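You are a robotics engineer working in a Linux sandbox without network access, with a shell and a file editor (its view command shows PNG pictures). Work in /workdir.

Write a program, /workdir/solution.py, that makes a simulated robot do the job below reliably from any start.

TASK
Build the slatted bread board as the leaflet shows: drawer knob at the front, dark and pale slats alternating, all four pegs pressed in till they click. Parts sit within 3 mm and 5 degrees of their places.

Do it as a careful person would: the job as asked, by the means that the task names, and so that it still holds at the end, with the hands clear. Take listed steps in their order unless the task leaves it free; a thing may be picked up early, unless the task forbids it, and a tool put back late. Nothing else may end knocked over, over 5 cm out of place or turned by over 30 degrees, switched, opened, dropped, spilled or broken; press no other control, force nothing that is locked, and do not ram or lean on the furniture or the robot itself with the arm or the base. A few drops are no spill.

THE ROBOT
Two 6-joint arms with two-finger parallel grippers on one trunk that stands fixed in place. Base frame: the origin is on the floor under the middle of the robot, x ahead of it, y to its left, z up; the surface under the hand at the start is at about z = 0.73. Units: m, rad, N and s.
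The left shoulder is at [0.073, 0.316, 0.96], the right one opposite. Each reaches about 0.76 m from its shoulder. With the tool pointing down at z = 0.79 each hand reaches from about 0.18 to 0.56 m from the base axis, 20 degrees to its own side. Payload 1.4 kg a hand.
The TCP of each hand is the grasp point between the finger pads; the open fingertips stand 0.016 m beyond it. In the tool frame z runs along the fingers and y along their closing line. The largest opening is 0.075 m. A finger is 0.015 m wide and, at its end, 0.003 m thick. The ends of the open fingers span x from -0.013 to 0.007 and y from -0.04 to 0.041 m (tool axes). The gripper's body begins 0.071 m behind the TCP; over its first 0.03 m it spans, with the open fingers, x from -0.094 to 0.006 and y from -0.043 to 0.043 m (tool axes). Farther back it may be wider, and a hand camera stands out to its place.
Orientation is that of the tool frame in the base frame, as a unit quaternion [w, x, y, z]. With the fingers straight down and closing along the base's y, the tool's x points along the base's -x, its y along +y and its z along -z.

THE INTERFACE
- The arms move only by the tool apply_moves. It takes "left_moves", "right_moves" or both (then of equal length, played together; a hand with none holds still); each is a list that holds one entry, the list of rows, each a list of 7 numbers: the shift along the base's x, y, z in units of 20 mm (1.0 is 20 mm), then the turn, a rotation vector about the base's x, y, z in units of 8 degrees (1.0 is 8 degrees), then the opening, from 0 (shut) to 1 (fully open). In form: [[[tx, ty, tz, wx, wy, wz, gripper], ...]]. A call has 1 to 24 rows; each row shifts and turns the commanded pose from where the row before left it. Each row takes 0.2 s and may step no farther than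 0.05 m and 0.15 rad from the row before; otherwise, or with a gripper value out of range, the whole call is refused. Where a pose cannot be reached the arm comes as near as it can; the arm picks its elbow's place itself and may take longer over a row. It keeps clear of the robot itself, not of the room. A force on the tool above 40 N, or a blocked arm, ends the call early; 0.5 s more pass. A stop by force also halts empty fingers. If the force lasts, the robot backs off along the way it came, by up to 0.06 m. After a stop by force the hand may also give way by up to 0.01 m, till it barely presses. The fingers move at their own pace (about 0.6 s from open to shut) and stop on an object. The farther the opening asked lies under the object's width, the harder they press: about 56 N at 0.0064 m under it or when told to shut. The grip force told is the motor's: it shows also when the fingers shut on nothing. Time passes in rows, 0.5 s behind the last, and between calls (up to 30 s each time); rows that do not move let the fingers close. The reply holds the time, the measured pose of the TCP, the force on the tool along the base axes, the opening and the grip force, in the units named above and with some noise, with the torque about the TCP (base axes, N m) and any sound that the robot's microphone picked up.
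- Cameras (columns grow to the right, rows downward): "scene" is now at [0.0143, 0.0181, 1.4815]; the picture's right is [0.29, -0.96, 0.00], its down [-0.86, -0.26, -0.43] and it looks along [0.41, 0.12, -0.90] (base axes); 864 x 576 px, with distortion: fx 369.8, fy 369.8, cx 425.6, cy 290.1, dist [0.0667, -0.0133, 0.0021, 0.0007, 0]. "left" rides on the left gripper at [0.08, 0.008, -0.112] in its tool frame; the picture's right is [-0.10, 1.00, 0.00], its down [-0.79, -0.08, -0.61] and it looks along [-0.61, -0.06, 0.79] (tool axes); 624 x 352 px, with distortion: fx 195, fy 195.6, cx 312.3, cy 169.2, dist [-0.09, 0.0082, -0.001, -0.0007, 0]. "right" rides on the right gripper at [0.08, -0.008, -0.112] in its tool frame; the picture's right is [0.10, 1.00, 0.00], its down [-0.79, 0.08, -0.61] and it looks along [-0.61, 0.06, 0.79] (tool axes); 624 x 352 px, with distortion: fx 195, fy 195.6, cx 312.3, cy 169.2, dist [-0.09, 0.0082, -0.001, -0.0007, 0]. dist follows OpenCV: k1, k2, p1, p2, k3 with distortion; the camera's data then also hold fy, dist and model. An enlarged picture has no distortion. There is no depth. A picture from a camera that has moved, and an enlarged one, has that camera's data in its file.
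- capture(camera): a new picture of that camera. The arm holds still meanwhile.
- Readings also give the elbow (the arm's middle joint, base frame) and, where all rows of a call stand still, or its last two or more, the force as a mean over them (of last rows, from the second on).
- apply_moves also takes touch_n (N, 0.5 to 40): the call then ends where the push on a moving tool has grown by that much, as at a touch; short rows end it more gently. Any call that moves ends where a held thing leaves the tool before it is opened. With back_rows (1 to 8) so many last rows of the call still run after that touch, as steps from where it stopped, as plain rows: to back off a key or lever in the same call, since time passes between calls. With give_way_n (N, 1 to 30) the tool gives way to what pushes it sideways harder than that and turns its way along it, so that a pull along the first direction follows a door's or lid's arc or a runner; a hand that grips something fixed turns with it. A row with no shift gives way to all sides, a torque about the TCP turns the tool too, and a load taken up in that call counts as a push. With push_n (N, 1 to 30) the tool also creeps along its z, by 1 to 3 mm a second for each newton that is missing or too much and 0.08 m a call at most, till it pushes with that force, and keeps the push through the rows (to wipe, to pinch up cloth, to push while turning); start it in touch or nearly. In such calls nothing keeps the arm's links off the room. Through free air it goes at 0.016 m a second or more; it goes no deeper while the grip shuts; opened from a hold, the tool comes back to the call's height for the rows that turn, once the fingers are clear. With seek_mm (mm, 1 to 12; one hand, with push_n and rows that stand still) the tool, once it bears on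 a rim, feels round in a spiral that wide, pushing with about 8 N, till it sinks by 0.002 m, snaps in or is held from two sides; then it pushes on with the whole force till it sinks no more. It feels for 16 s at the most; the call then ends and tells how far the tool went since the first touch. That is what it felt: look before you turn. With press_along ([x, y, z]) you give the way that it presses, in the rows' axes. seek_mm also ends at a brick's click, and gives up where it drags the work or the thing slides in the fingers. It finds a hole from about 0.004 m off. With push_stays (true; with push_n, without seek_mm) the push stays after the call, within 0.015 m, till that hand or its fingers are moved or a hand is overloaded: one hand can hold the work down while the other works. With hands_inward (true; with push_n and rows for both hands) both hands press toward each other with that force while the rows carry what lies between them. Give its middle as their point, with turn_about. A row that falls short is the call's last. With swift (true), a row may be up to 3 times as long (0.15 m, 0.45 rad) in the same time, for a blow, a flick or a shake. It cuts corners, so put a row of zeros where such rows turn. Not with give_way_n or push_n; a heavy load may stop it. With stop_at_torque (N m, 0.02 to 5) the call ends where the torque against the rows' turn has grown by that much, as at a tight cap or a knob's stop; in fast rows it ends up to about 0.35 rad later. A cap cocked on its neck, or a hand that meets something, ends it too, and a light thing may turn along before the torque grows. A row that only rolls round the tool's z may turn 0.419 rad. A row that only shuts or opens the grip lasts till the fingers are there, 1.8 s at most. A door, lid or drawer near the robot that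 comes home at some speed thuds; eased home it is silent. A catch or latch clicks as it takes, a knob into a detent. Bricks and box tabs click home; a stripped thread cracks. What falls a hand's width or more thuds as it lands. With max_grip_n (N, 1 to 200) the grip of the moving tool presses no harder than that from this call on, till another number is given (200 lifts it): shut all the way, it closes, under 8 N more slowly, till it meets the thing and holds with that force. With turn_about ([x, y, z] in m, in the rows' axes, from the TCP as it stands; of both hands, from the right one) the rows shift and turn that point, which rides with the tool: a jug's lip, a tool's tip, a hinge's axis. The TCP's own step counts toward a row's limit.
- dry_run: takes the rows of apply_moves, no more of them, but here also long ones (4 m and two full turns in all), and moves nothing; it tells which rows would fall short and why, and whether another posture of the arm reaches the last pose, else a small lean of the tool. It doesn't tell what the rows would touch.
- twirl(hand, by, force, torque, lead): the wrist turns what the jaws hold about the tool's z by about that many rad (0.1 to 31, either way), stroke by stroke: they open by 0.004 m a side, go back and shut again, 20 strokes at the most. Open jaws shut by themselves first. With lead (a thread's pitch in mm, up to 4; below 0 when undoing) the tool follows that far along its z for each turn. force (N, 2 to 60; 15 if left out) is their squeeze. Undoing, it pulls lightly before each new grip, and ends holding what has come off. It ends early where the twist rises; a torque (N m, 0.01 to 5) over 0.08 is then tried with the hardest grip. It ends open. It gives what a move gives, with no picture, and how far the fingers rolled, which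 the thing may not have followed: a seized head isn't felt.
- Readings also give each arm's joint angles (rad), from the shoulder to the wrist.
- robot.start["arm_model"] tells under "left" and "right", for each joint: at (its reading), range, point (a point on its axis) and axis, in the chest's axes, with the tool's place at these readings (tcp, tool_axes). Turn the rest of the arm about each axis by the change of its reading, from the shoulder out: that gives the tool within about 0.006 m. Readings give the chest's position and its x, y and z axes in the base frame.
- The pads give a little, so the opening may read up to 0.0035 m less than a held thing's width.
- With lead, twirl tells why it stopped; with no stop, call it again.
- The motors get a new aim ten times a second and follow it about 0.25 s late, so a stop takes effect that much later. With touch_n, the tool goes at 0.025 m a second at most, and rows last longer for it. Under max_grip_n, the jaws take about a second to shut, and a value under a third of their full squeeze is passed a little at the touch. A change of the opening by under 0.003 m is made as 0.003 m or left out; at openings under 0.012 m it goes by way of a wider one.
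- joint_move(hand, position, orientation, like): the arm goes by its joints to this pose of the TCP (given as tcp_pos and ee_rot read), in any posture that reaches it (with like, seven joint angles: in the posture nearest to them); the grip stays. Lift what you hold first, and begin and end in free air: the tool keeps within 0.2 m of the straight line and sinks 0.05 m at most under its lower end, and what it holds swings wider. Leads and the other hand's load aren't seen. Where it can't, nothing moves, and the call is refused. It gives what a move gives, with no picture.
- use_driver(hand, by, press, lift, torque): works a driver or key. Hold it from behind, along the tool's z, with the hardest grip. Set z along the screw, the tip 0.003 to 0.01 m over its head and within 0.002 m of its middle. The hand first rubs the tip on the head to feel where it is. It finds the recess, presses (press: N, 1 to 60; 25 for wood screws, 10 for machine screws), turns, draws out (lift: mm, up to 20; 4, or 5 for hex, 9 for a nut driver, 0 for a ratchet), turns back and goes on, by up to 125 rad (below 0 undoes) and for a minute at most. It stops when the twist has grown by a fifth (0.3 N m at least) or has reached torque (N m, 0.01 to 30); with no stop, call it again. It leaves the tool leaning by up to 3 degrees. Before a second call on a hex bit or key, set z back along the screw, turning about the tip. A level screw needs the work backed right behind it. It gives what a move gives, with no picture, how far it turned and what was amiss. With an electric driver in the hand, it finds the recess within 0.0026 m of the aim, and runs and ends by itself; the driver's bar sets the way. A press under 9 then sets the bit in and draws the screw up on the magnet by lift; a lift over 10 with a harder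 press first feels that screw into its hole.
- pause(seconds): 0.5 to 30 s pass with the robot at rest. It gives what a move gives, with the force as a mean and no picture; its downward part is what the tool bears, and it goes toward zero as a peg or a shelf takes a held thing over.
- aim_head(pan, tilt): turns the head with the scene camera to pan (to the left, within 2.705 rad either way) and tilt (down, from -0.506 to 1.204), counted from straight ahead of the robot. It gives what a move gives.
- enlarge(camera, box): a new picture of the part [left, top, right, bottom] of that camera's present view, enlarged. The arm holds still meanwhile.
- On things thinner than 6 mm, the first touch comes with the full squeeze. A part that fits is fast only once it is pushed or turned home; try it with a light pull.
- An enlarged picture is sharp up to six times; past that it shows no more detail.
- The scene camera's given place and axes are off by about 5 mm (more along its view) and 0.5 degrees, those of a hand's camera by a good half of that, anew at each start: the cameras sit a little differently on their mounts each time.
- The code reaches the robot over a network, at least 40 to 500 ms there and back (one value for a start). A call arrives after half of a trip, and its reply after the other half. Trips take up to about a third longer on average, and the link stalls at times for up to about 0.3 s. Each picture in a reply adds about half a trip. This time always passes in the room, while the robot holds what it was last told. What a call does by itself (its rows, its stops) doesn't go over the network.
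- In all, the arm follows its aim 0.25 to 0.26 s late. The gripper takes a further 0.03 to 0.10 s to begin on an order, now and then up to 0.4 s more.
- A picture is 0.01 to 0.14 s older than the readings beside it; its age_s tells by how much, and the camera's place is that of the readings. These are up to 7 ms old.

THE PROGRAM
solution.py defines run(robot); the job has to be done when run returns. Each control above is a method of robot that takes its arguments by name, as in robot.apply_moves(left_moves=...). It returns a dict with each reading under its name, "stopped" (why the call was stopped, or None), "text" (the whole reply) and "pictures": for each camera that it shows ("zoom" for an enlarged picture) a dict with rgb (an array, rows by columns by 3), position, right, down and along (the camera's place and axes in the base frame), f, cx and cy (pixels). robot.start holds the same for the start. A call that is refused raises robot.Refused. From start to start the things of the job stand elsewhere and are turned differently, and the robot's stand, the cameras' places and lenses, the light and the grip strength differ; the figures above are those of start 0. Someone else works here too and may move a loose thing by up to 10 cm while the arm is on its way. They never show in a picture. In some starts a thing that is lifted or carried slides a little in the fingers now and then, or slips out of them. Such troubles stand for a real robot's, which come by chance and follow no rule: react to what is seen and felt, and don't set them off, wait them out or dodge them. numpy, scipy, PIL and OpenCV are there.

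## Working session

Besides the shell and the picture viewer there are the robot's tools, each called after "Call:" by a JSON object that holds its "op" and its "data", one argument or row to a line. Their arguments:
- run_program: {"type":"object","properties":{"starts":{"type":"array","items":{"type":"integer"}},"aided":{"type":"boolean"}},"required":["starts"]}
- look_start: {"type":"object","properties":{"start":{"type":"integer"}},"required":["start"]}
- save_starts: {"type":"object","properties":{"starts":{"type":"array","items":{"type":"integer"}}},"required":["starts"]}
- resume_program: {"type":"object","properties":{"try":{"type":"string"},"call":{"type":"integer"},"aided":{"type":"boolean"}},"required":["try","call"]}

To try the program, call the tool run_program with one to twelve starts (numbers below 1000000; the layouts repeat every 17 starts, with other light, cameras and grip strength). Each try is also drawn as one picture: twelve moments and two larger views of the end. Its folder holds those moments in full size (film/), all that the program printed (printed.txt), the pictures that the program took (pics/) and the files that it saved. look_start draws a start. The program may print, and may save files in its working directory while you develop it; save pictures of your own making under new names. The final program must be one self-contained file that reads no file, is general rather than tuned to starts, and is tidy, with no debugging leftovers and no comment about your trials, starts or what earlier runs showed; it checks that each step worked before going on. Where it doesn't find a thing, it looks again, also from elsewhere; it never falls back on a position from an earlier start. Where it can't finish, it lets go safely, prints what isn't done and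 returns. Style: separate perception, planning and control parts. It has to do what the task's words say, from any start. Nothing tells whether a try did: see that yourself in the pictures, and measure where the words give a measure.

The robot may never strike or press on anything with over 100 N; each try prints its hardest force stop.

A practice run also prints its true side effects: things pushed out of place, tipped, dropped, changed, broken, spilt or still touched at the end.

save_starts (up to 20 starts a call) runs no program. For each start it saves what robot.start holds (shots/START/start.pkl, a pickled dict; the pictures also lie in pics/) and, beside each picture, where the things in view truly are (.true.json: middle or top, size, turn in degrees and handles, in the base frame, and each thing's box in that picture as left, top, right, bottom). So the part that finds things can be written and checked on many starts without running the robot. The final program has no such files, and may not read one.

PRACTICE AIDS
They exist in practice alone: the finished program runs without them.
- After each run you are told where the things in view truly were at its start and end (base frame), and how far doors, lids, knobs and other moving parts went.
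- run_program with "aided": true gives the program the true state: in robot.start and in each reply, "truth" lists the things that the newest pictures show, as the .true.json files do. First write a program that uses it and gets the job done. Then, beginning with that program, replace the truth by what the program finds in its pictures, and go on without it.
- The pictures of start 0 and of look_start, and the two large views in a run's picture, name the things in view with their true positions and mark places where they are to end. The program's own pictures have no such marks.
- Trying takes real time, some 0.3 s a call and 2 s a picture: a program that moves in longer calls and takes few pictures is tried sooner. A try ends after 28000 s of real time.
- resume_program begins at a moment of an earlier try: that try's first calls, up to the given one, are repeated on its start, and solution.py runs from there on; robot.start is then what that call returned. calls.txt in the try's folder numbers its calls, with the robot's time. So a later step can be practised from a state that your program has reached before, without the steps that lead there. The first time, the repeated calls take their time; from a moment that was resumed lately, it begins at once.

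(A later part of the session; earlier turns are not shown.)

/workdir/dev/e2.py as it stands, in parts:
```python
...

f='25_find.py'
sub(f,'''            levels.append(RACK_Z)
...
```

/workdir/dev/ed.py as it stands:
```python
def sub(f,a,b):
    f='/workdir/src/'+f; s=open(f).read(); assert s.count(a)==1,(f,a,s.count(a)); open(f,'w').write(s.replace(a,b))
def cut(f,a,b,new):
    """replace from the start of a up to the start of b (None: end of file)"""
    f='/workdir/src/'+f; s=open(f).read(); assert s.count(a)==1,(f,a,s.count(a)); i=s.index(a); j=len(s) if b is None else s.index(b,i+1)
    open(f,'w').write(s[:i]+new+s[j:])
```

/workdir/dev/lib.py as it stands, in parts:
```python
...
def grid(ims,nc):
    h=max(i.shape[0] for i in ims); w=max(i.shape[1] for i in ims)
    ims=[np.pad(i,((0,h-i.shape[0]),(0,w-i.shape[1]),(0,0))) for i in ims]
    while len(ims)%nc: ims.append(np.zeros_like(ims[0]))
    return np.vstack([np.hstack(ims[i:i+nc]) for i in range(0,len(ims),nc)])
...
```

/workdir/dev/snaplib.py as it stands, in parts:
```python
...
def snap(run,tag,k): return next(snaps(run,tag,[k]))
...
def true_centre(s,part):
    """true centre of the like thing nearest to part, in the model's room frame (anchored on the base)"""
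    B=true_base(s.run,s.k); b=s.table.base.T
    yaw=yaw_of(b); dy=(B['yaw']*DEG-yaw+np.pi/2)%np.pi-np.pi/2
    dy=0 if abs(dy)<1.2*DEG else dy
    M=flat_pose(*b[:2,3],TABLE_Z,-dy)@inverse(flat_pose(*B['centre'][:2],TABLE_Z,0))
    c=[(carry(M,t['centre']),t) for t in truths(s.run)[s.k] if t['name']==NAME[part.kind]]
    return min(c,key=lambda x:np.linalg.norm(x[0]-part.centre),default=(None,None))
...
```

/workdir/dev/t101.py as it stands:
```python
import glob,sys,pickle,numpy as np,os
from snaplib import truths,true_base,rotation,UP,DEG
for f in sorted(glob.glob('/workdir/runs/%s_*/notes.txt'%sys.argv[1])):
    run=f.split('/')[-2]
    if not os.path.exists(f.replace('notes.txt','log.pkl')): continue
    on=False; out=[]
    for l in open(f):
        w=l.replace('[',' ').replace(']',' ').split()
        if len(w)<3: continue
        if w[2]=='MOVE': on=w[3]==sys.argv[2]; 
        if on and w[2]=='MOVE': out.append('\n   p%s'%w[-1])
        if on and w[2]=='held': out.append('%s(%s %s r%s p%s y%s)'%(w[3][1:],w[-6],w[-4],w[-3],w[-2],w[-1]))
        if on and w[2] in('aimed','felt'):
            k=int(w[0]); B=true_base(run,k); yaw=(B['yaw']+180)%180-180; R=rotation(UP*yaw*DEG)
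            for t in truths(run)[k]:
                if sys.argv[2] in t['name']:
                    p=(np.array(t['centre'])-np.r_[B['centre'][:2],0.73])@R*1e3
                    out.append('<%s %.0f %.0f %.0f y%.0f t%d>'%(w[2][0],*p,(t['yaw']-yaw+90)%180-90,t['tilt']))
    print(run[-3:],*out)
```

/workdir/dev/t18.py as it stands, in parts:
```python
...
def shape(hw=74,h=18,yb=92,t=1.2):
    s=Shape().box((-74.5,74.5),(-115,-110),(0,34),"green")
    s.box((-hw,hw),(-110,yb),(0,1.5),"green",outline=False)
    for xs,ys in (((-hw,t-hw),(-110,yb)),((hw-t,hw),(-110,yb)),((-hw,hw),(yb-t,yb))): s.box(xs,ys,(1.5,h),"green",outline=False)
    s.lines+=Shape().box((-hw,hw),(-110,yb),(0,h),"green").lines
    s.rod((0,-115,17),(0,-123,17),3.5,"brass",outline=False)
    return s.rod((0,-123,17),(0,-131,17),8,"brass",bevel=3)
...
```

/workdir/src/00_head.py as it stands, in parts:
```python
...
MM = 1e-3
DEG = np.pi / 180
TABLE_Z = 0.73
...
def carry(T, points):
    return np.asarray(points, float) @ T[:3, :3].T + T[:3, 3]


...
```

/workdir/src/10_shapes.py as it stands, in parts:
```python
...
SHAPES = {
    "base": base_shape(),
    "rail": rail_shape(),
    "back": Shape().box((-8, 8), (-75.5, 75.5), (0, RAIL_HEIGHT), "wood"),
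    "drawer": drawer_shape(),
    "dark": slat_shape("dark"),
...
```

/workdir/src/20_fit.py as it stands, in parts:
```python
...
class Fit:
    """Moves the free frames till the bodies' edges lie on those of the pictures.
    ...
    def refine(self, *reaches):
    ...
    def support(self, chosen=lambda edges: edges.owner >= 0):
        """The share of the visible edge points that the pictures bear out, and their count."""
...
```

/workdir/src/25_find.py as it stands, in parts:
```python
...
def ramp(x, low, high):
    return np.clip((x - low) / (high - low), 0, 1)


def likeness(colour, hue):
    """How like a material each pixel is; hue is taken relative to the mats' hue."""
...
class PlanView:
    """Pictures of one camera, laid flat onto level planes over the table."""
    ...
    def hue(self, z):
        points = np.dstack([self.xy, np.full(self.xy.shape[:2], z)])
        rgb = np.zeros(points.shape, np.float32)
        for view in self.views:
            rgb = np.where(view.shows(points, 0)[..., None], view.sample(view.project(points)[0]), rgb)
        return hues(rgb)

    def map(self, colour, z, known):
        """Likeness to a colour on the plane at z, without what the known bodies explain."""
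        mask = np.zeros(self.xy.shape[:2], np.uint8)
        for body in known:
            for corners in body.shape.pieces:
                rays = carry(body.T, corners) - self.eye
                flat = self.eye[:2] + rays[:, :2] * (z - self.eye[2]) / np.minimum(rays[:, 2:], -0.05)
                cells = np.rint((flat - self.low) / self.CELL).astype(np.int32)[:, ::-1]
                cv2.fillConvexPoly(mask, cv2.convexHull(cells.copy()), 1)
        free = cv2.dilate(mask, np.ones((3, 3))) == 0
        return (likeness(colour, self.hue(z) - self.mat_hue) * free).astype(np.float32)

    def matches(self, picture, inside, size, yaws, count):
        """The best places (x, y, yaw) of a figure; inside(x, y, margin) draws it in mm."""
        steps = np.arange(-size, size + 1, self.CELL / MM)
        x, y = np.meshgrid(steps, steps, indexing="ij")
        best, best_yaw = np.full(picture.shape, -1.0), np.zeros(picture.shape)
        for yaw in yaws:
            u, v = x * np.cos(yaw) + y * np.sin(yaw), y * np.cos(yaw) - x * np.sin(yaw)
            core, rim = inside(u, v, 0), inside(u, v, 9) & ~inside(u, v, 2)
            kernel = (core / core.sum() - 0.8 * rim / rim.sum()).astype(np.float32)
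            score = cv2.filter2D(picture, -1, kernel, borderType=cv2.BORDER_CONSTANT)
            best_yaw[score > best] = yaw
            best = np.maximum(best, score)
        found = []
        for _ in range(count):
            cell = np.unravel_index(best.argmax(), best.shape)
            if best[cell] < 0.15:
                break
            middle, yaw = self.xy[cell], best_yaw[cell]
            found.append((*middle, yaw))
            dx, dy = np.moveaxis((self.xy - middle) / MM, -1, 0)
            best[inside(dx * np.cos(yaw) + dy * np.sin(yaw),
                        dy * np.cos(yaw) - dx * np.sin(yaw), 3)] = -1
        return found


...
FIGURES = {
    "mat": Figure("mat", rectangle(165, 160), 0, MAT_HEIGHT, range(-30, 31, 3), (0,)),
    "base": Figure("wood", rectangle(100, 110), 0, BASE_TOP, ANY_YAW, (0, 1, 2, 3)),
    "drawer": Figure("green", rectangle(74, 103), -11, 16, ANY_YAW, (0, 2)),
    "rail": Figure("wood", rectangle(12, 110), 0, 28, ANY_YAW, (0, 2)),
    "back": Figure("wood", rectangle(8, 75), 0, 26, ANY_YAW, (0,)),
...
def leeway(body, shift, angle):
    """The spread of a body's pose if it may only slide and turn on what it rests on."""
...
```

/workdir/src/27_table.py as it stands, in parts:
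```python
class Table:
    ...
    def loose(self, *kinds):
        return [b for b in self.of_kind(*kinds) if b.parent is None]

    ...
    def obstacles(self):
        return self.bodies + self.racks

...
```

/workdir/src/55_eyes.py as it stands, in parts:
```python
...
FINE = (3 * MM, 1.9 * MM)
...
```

```bash
cd /workdir/dev; python3 t101.py 016 back; awk '$1>=150 && $1<=205' ../runs/016_start112/notes.txt | grep -v " try \| second \| seen " | cut -c1-150
```

```text
102 
   p15.00 .00(0.4 0.2 r0. p0.1 y0.1) .89(-0.4 0.2 r-0.3 p-0.3 y-0.2) .90(0.1 -2. r-0.1 p0.2 y0.1) <a -1 101 71 y0 t2> <f 1 102 56 y0 t1> .67(0.3 0.8 r0.1 p1.2 y0.1) <a -1 102 42 y-1 t1> <f 0 102 34 y-1 t1> 
   p15.00 .00(0.1 -0.5 r0.4 p-0.7 y-0.) .88(-0.8 0.3 r0.5 p0.5 y0.1) .95(0.4 -0.1 r0. p-0.8 y0.) <a 0 102 31 y-1 t0> <f 0 102 31 y-1 t0> <f 0 102 31 y-1 t0> 
   p15.00 .78(0.6 -0.6 r0.5 p-1. y-0.) .82(-0.2 0.8 r0.4 p0.8 y0.1) .89(0.3 -0.2 r0.1 p-0.7 y0.) <a 0 102 31 y-1 t0> <f 0 102 31 y-1 t0> <f 0 102 31 y-1 t0>
103 
   p10.00 .00(-0.8 0.3 r0.1 p0.2 y0.2) .92(-0.6 0.8 r-0.2 p-0.6 y-0.1) .92(0. -0.3 r-0.2 p0. y0.) <a -1 103 70 y0 t2> <f 2 103 54 y0 t1> .67(0.4 0. r0. p-0.1 y0.) <a 2 103 41 y0 t0> <f 1 102 31 y0 t0> 
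   p25.00 .89(1.2 0. r0.2 p-0.6 y-0.) .80(-0.7 0.6 r0.4 p1. y0.1) .88(0.3 -0.4 r0. p-1.1 y-0.) <a 1 102 31 y0 t0> .78(-0.6 0.4 r0.3 p0.7 y0.) .88(-0.1 0.1 r-0.3 p-0.8 y-0.) <a 1 102 31 y0 t0> <f 1 102 31 y0 t0> <f 1 102 31 y0 t0> 
   p15.00 .73(0.1 -0.6 r0.1 p-0.9 y0.) .85(0.2 0.4 r-0. p-0.7 y-0.) .84(0.3 0.2 r0.2 p0.3 y0.1) <a 1 102 31 y0 t0> <f 1 102 31 y0 t0> <f 1 102 31 y0 t0>
105 
   p15.00 .93(0.8 0.2 r0.2 p-0.7 y-0.4) .73(-1.3 -2.1 r0.3 p3.6 y-0.6) .76(-0.2 0.2 r-0.1 p0.2 y-0.1) <a 1 102 72 y1 t2> <f -1 104 58 y1 t0> .84(-0.3 -0.6 r0. p0.1 y0.3) .69(0.1 -1. r-0.3 p0.3 y0.1) <a 2 101 71 y1 t3> <f -1 103 57 y1 t1> .49(0. 0.4 r0.1 p-0. y0.3) <a -0 101 42 y0 t0> <f -0 102 31 y1 t0> 
   p30.00 .75(1.4 0.3 r-0.2 p-0.3 y-0.) .86(0.1 -0.5 r0.1 p-0.5 y0.) .86(0.2 -0.3 r0.2 p0.1 y0.) <a -0 102 31 y0 t0> <f -0 102 31 y0 t0> .84(-0.9 0.7 r0.2 p0.9 y0.) .81(0.1 -0.2 r-0.2 p-0.4 y0.) <a -0 102 31 y0 t0> <f -0 102 31 y0 t0> <f -0 102 31 y0 t0> 
   p15.00 .74(1.1 -0.3 r-0.1 p-0.7 y-0.) .74(0.1 -0.6 r0. p-0.9 y0.) .81(0.4 0.2 r-0.1 p0.5 y-0.) <a -0 102 31 y0 t0> <f -0 102 31 y0 t0> <f -0 102 31 y0 t0>
108 
   p10.00 .88(-2.1 0.3 r3.3 p0.1 y0.2) .81(0.4 2.4 r-1.1 p-0.6 y-0.3) .92(0.2 -0.2 r-0.6 p0.1 y-0.) <a -1 101 72 y0 t2> <f 0 102 61 y1 t3> .92(-0. -0.1 r-0.7 p-3.1 y-0.4) .87(-0. -0.2 r-0.2 p-0.3 y0.1) <a -3 101 70 y1 t3> <f 0 102 62 y1 t2> .94(0. 0.4 r-0.4 p-1.9 y-0.2) .88(-0.2 -0.1 r-0.2 p-0.2 y0.1) <a -3 101 70 y1 t3> <f 1 101 55 y1 t1> .60(0. -0.6 r0.1 p1.1 y0.3) <a 0 102 43 y0 t1> <f 0 102 32 y0 t1> 
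   p35.00 .88(0.9 0.3 r0.5 p-0.2 y0.) .88(0.1 0.2 r0.1 p-0.4 y0.) .81(0.1 2. r0.4 p1.2 y0.1) <a 0 102 31 y0 t0> <f 0 102 31 y0 t0> <f 0 102 31 y0 t0> 
   p20.00 .77(1.5 0.3 r0.2 p-0.5 y-0.) .80(-0.8 0.3 r0.2 p0.8 y0.1) .86(-0.3 -0.2 r0.1 p-1.2 y0.) <a 0 102 31 y0 t0> <f 0 102 31 y0 t0> <f 0 102 31 y0 t0>
109 
   p0.00 .00(-0.1 -0. r-0.3 p-0.1 y-0.) .89(-0.5 1.9 r-0.6 p-0.8 y-0.2) .81(-0.2 0.5 r-0. p-0. y-0.) <a -2 102 68 y0 t2> <f 2 103 59 y0 t5> .89(0.4 -0.7 r-0.1 p-3.8 y-0.2) .86(0. 0.1 r0.3 p-0.6 y0.1) <a -1 101 70 y0 t3> <f 1 102 55 y0 t0> .59(0.2 -0.1 r0. p1.5 y0.2) <a 1 102 41 y0 t1> <f 1 102 33 y0 t1> 
   p20.00 .90(1.2 0.1 r-0. p-0.6 y-0.) .85(-1. 0.4 r0.3 p0.8 y0.1) .87(-0.3 0.5 r-0. p-0.7 y-0.) <a 1 102 31 y0 t0> <f 1 102 31 y0 t0> <f 1 102 31 y0 t0> 
   p15.00 .78(1.1 -0.3 r0. p-0.7 y-0.) .88(-0.2 0.3 r0.4 p0.2 y0.1) .86(-0. 0.3 r0.1 p-0.3 y0.) <a 1 102 31 y0 t0> <f 1 102 31 y0 t0> <f 1 102 31 y0 t0>
110 
   p5.00 .00(-0.3 0.1 r1.6 p0.1 y0.2) .90(-0.5 2.4 r-0.6 p-0.1 y-0.4) .86(-0.1 -0.4 r-0.2 p-0. y-0.) <a -1 103 70 y0 t3> <f 1 101 54 y0 t1> .51(0.2 -1.3 r0.2 p1.4 y0.4) <a 0 103 42 y0 t1> <f 1 102 32 y0 t1> 
   p30.00 .89(0.9 0. r-0.3 p-0.3 y-0.) .86(0.1 -0.1 r0.1 p-0.5 y0.) .86(0.2 -0.1 r0.2 p0.4 y0.1) <a 0 102 31 y0 t0> <f 0 102 31 y0 t0> <f 0 102 31 y0 t0> 
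   p15.00 .65(0.6 -0.6 r-0.3 p-0.7 y-0.) .81(0.6 -0.3 r-0.2 p-1.1 y-0.1) .84(0.8 0.5 r0.4 p1.6 y0.1) <a 0 102 31 y0 t0> <f 0 102 31 y0 t0> <f 0 102 31 y0 t0>
111 
   p15.00 .90(1.7 -0.2 r0.2 p0.2 y-0.1) .84(-0.1 0.8 r0.3 p0.3 y-0.4) .80(-0.2 -0.4 r0.2 p-0.5 y-0.2) <a 2 101 72 y0 t3> <f -0 102 57 y0 t0> .57(-0.1 0.5 r0.1 p-0.5 y0.1) <a 1 101 42 y0 t0> <f -0 102 32 y0 t1> 
   p25.00 .88(0.5 -0.2 r0.3 p-0.6 y-0.) .87(-0.3 0.2 r0.3 p0.3 y0.1) .85(0.5 -0.5 r0. p-0.8 y0.) <a -0 102 31 y0 t0> <f -0 102 31 y0 t0> <f -0 102 31 y0 t0> 
   p15.00 .66(1.1 -0.2 r-0.2 p-0.8 y-0.) .86(0.2 -0.1 r-0.1 p-0.5 y-0.) .84(0.3 0.2 r-0.1 p0.4 y-0.) <a -0 102 31 y0 t0> <f -0 102 31 y0 t0> <f -0 102 31 y0 t0>
114 
   p15.00 .00(0.2 0.3 r0. p0.2 y-0.) .94(0. 1.6 r-0.2 p-0.4 y-0.1) .90(0.1 -0.1 r-0.2 p-0.1 y-0.1) <a -1 102 70 y0 t2> <f 2 101 54 y0 t0> .71(0.4 0. r-0. p0.3 y0.1) <a -0 103 40 y0 t1> <f -0 103 31 y0 t0> 
   p25.00 .70(1.4 0.2 r-0.3 p-0.3 y-0.) .87(-0.3 0. r0.2 p0.8 y0.) .89(0.2 -0.2 r0. p-0.9 y0.) <a -0 103 31 y0 t0> <f -0 103 31 y0 t0> <f -0 103 31 y0 t0> 
   p15.00 .78(0.1 -0.4 r-0. p-0.4 y-0.) .81(-0.7 -0.2 r-0.2 p0.3 y-0.1) .78(-0.7 0.9 r0.5 p-0.2 y0.1) <a -0 103 31 y0 t0> <f -0 103 31 y0 t0> <f -0 103 31 y0 t0>
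115 
   p20.00 .85(2.6 1. r0.5 p-0.8 y-0.2) .82(-1.2 1.1 r0.2 p0.1 y-0.2) .79(-0.2 0.3 r-0.2 p1.8 y-0.2) <a 5 101 72 y0 t2> <f 1 101 57 y0 t0> .52(-0.2 -0.1 r0.1 p0.2 y0.2) <a 1 101 40 y0 t0> <f 1 102 31 y0 t0> 
   p35.00 .82(0.5 -0. r-0.1 p-0.1 y-0.) .71(-1.5 2.6 r-0.2 p3. y-0.1) .81(-0.1 0.2 r0.3 p-0.4 y0.1) <a 1 102 31 y0 t0> <f 1 102 31 y0 t0> <f 1 102 31 y0 t0> 
   p20.00 .89(1. -0. r0.3 p-0.5 y-0.) .86(-0.6 0.2 r0.4 p0.6 y0.1) .89(-0.1 0.2 r0.1 p-0.5 y0.) <a 1 102 31 y0 t0> <f 1 102 31 y0 t0> <f 1 102 31 y0 t0>
116 
   p10.00 .00(0. 0.3 r0.1 p0.3 y0.2) .93(-0.9 0.8 r-0.2 p-0.8 y-0.1) .86(-0.2 0.3 r0.1 p0.1 y-0.) <a -3 103 70 y0 t2> <f 1 105 60 y0 t4> .93(0.4 -0.5 r-0.3 p-4.1 y-0.3) .87(0. -0.2 r-0. p-0.6 y0.1) <a -2 103 70 y0 t2> <f 2 103 61 y0 t3> .94(0.5 -1.3 r-0.2 p-3. y-0.1) .88(-0.4 0.6 r0.1 p-0.3 y0.1) <a -3 102 71 y0 t3> <f 1 102 54 y0 t0> .68(0. 0.4 r0.1 p0.2 y0.1) <a -0 103 40 y-1 t0> <f -0 103 31 y-1 t0> 
   p25.00 .84(0.4 -0.3 r0.1 p-0.4 y-0.) .80(-0.4 0.2 r0.3 p0.3 y0.1) .88(0.4 -0.4 r0.1 p-0.8 y0.) <a 1 103 31 y0 t0> <f 1 103 31 y0 t0> <f 1 103 31 y0 t0> 
   p15.00 .72(0.9 -0.3 r-0. p-0.8 y-0.) .83(0.1 -0.4 r-0.3 p-0.7 y-0.1) .89(0.4 0.2 r-0. p0.4 y-0.) <a 1 103 31 y0 t0> <f 1 103 31 y0 t0> <f 1 103 31 y0 t0>
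118 
   p15.00 .00(-1. 0.5 r0. p0.3 y0.) .93(-0.5 1.4 r-0.2 p-0.7 y-0.1) .91(0.4 -0.3 r-0.1 p0.1 y-0.1) <a -3 101 71 y0 t2> <f 0 102 58 y1 t6> .36(-0.2 -1.2 r0. p-0.3 y-0.1) <a 2 103 45 y1 t8> <f 0 103 39 y1 t3> <f 0 101 33 y0 t3> 
   p85.00 .00(0.1 -0.4 r0. p-0.3 y0.2) .00(0. -0.1 r-0. p-0.2 y0.) 
   p50.00 .00(-1.7 -0.2 r0. p-0.4 y-0.2) .73(-0.7 1. r-0.4 p1.3 y0.1) .75(-0.3 0.6 r0.5 p0.5 y-0.1) <a -1 102 31 y0 t0> <f -1 102 31 y0 t0> <f -1 102 31 y0 t0> 
   p65.00 .90(2.2 0.4 r0. p1. y0.) .95(0.1 0.1 r-0. p0.5 y-0.1) 
   p50.00 .00(-2.1 -0.1 r-0.1 p-0.4 y0.3) .90(-0.2 1. r0.2 p0.3 y-0.1) .85(-0. 0.5 r0.1 p0.5 y-0.) <a -1 102 31 y0 t0> <f -1 102 31 y0 t0> <f -1 102 31 y0 t0>
150 210 held 0.78 [ 60 100] [-0.2 -0.  -0.4 -0.  -0.1 -0.3]
153 213 aimed [ 0.5 -0.6 -0.4  0.8 -0.6 -0.2]
154 216 felt [ 0.  -1.  25.9 -0.3 -1.  27.7]
155 216 gate 27.50 [ 0.4 -1.2 27.   0.4 -1.2 28.3  0.3 -1.5 27.9]
159 219 held 0.83 [ 40 104] [ 0.1  0.1 -0.2  0.2 -1.9 -0.1]
162 221 held 0.78 [60 99] [ 0.1 -0.1 -0.3  0.1 -0.2 -0.1]
165 224 aimed [-0.6 -0.1 -1.1 -0.5 -0.1 -1.2]
166 227 felt [ 0.5  1.1 23.1  0.   1.1 23.5]
167 227 gate 27.80 [ 1.5  1.1 24.8  0.9  1.1 24.7  1.1  1.1 24.7]
170 228 held 0.52 [47 85] [-0.4 -0.4 -1.9  0.3  1.4 -0.4]
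170 228 slid? 0.50 [38 83] [-1.  -0.5 -3.3 -1.7  3.1  1.3]
173 231 aimed [-0.4  0.6 -0.6 -0.   0.6 -0.6]
174 233 felt [-0.1  0.7  4.5 -0.   0.7  4.2]
175 233 gate 2.80 [-0.4 -0.7  6.4 -0.5 -0.7  6.2 -0.3 -0.6  6.2]
177 242 felt [ 1.  -0.1  2.6  0.7 -0.2  2.5]
178 242 gate 2.80 [1.1 0.1 3.9 1.  0.1 3.9 1.2 0.1 3.9]
182 246 held 0.83 [ 40 105] [ 0.4  0.3  1.3 -0.1 -1.4  0.6]
186 249 held 0.65 [ 60 102] [ 0.2  0.1 -0.2 -0.1 -0.  -0. ]
186 249 slid? 0.67 [ 59 102] [ 0.2  0.2 -0.5 -0.4  0.2  0.1]
189 252 aimed [ 1.2 -0.6  0.2  1.3 -0.6  0.8]
190 255 felt [ 0.8 -0.  23.4  0.3 -0.1 24.5]
191 255 gate 28.10 [ 1.2  1.1 23.9  1.2  1.  24.8  1.2  0.8 24.6]
194 257 held 0.54 [40 87] [-0.3 -0.4 -1.4  0.   1.8 -0.4]
194 257 slid? 0.58 [38 86] [-0.7 -0.4 -1.3 -3.8  2.1  2. ]
197 260 aimed [-0.2  0.2 -0.4 -0.1  0.2 -1. ]
198 261 felt [0.6 0.4 1.6 1.1 0.4 2.3]
199 261 gate 3.10 [ 0.6  0.2  2.6  0.8  0.1  3.4  0.8 -0.   3.1]
201 271 felt [1.  0.3 1.8 0.4 0.2 1.9]
202 271 gate 3.10 [ 0.6 -0.1  2.6  0.2 -0.1  3.   0.5 -0.2  2.9]
```

```bash
cd /workdir/dev; cat > _e.py <<'EOF'
from ed import *
cut('25_find.py','''    def map(self, colour, z, known):''','''    def matches(self''','''    def uncovered(self, z, known, grounds=()):
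        """Where on the plane at z none of the known bodies shows, and no rim of the grounds."""
        def outline(body, corners):
            rays = carry(body.T, corners) - self.eye
            flat = self.eye[:2] + rays[:, :2] * (z - self.eye[2]) / np.minimum(rays[:, 2:], -0.05)
            return cv2.convexHull(np.rint((flat - self.low) / self.CELL).astype(np.int32)[:, ::-1].copy())

        mask = np.zeros(self.xy.shape[:2], np.uint8)
        for body in known:
            for corners in body.shape.pieces:
                cv2.fillConvexPoly(mask, outline(body, corners), 1)
        for body in grounds:
            top = body.shape.pieces[0][1::2]
            cv2.polylines(mask, [outline(body, corners) for corners in (top, *body.shape.pieces)], True, 1, 3)
        return cv2.dilate(mask, np.ones((3, 3))) == 0

    def map(self, colour, z, known):
        """Likeness to a colour on the plane at z, without what the known bodies explain."""
        return (likeness(colour, self.hue(z) - self.mat_hue) * self.uncovered(z, known)).astype(np.float32)

    def clutter(self, z, known):
        """Patches between edges that the known bodies don't explain; wood on wood shows by these alone."""
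        grounds = [body for body in known if body.kind in ("mat", "base")]
        steepness = np.linalg.norm(np.gradient(self.hue(z), axis=(0, 1)), axis=(0, 3))
        edges = ramp(steepness, 0.05, 0.11) * self.uncovered(z, [b for b in known if b not in grounds], grounds)
        return cv2.morphologyEx(edges.astype(np.float32), cv2.MORPH_CLOSE,
                                cv2.getStructuringElement(cv2.MORPH_ELLIPSE, (9, 9)))

''')
EOF
python3 _e.py; cat ../tmp/snap105.txt; cat > t102.py <<'EOF'
from snaplib import *
ims=[]
for run,k,kind in (('016_start105',42,'rail'),('016_start105',103,'rail'),('015_start74',124,'back')):
    s=snap(run,'survey',k); t=s.table
    lost=[b for b in t.loose(kind)]
    lost=min(lost,key=lambda b:Fit(s.tiles,t.bodies,{b:leeway(b,2,1)},[b]).refine(4*MM,*FINE).support()[0]); t.bodies.remove(lost)
    plan=PlanView(s.tiles,*t.area); fig=FIGURES[kind]; z=TABLE_Z+(fig.height+8)*MM
    c=plan.clutter(z,t.obstacles())
    size = int(np.linalg.norm(np.ptp(SHAPES[kind].corners, axis=0)) / MM / 4) * 2 + 14
    m=plan.matches(c,fig.inside,size,np.array(fig.yaws)*DEG,4); print(run,k,true_centre(s,lost),np.array(m)/(MM,MM,DEG))
    ims.append(cv2.cvtColor((c[::-1,::-1]*255).astype(np.uint8),cv2.COLOR_GRAY2BGR))
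cv2.imwrite('../tmp/a.png',grid(ims,2))
EOF
sleep 100; cat ../tmp/snap105.txt; ps aux | grep snap.py | head -1
```

```text
(no output)
```

```bash
cd /workdir && ls && wc -l src/*.py && cat tmp/snap105.txt; ls snaps | tail; ps aux | grep python | head; free -m
```

```text
bak
build.sh
dev
pics
runs
shots
snaps
solution.py
src
start0
tmp
   106 src/00_head.py
   174 src/10_shapes.py
   343 src/20_fit.py
   354 src/25_find.py
    77 src/27_table.py
   132 src/30_arm.py
   391 src/40_plan.py
   164 src/50_control.py
   325 src/55_eyes.py
   511 src/60_skills.py
   265 src/70_job.py
  2842 total
pk_013_start54.pkl
pk_013_start55.pkl
pk_013_start56.pkl
pk_013_start57.pkl
pk_013_start59.pkl
pk_013_start60.pkl
pk_013_start63.pkl
pk_013_start64.pkl
pk_013_start65.pkl
pk_013_start66.pkl
agent     1341  0.0  0.0   4320  2652 ?        S    22:43   0:00 grep python
               total        used        free      shared  buff/cache   available
Mem:            3984         744        2817          13         670        3240
Swap:              0           0           0
```

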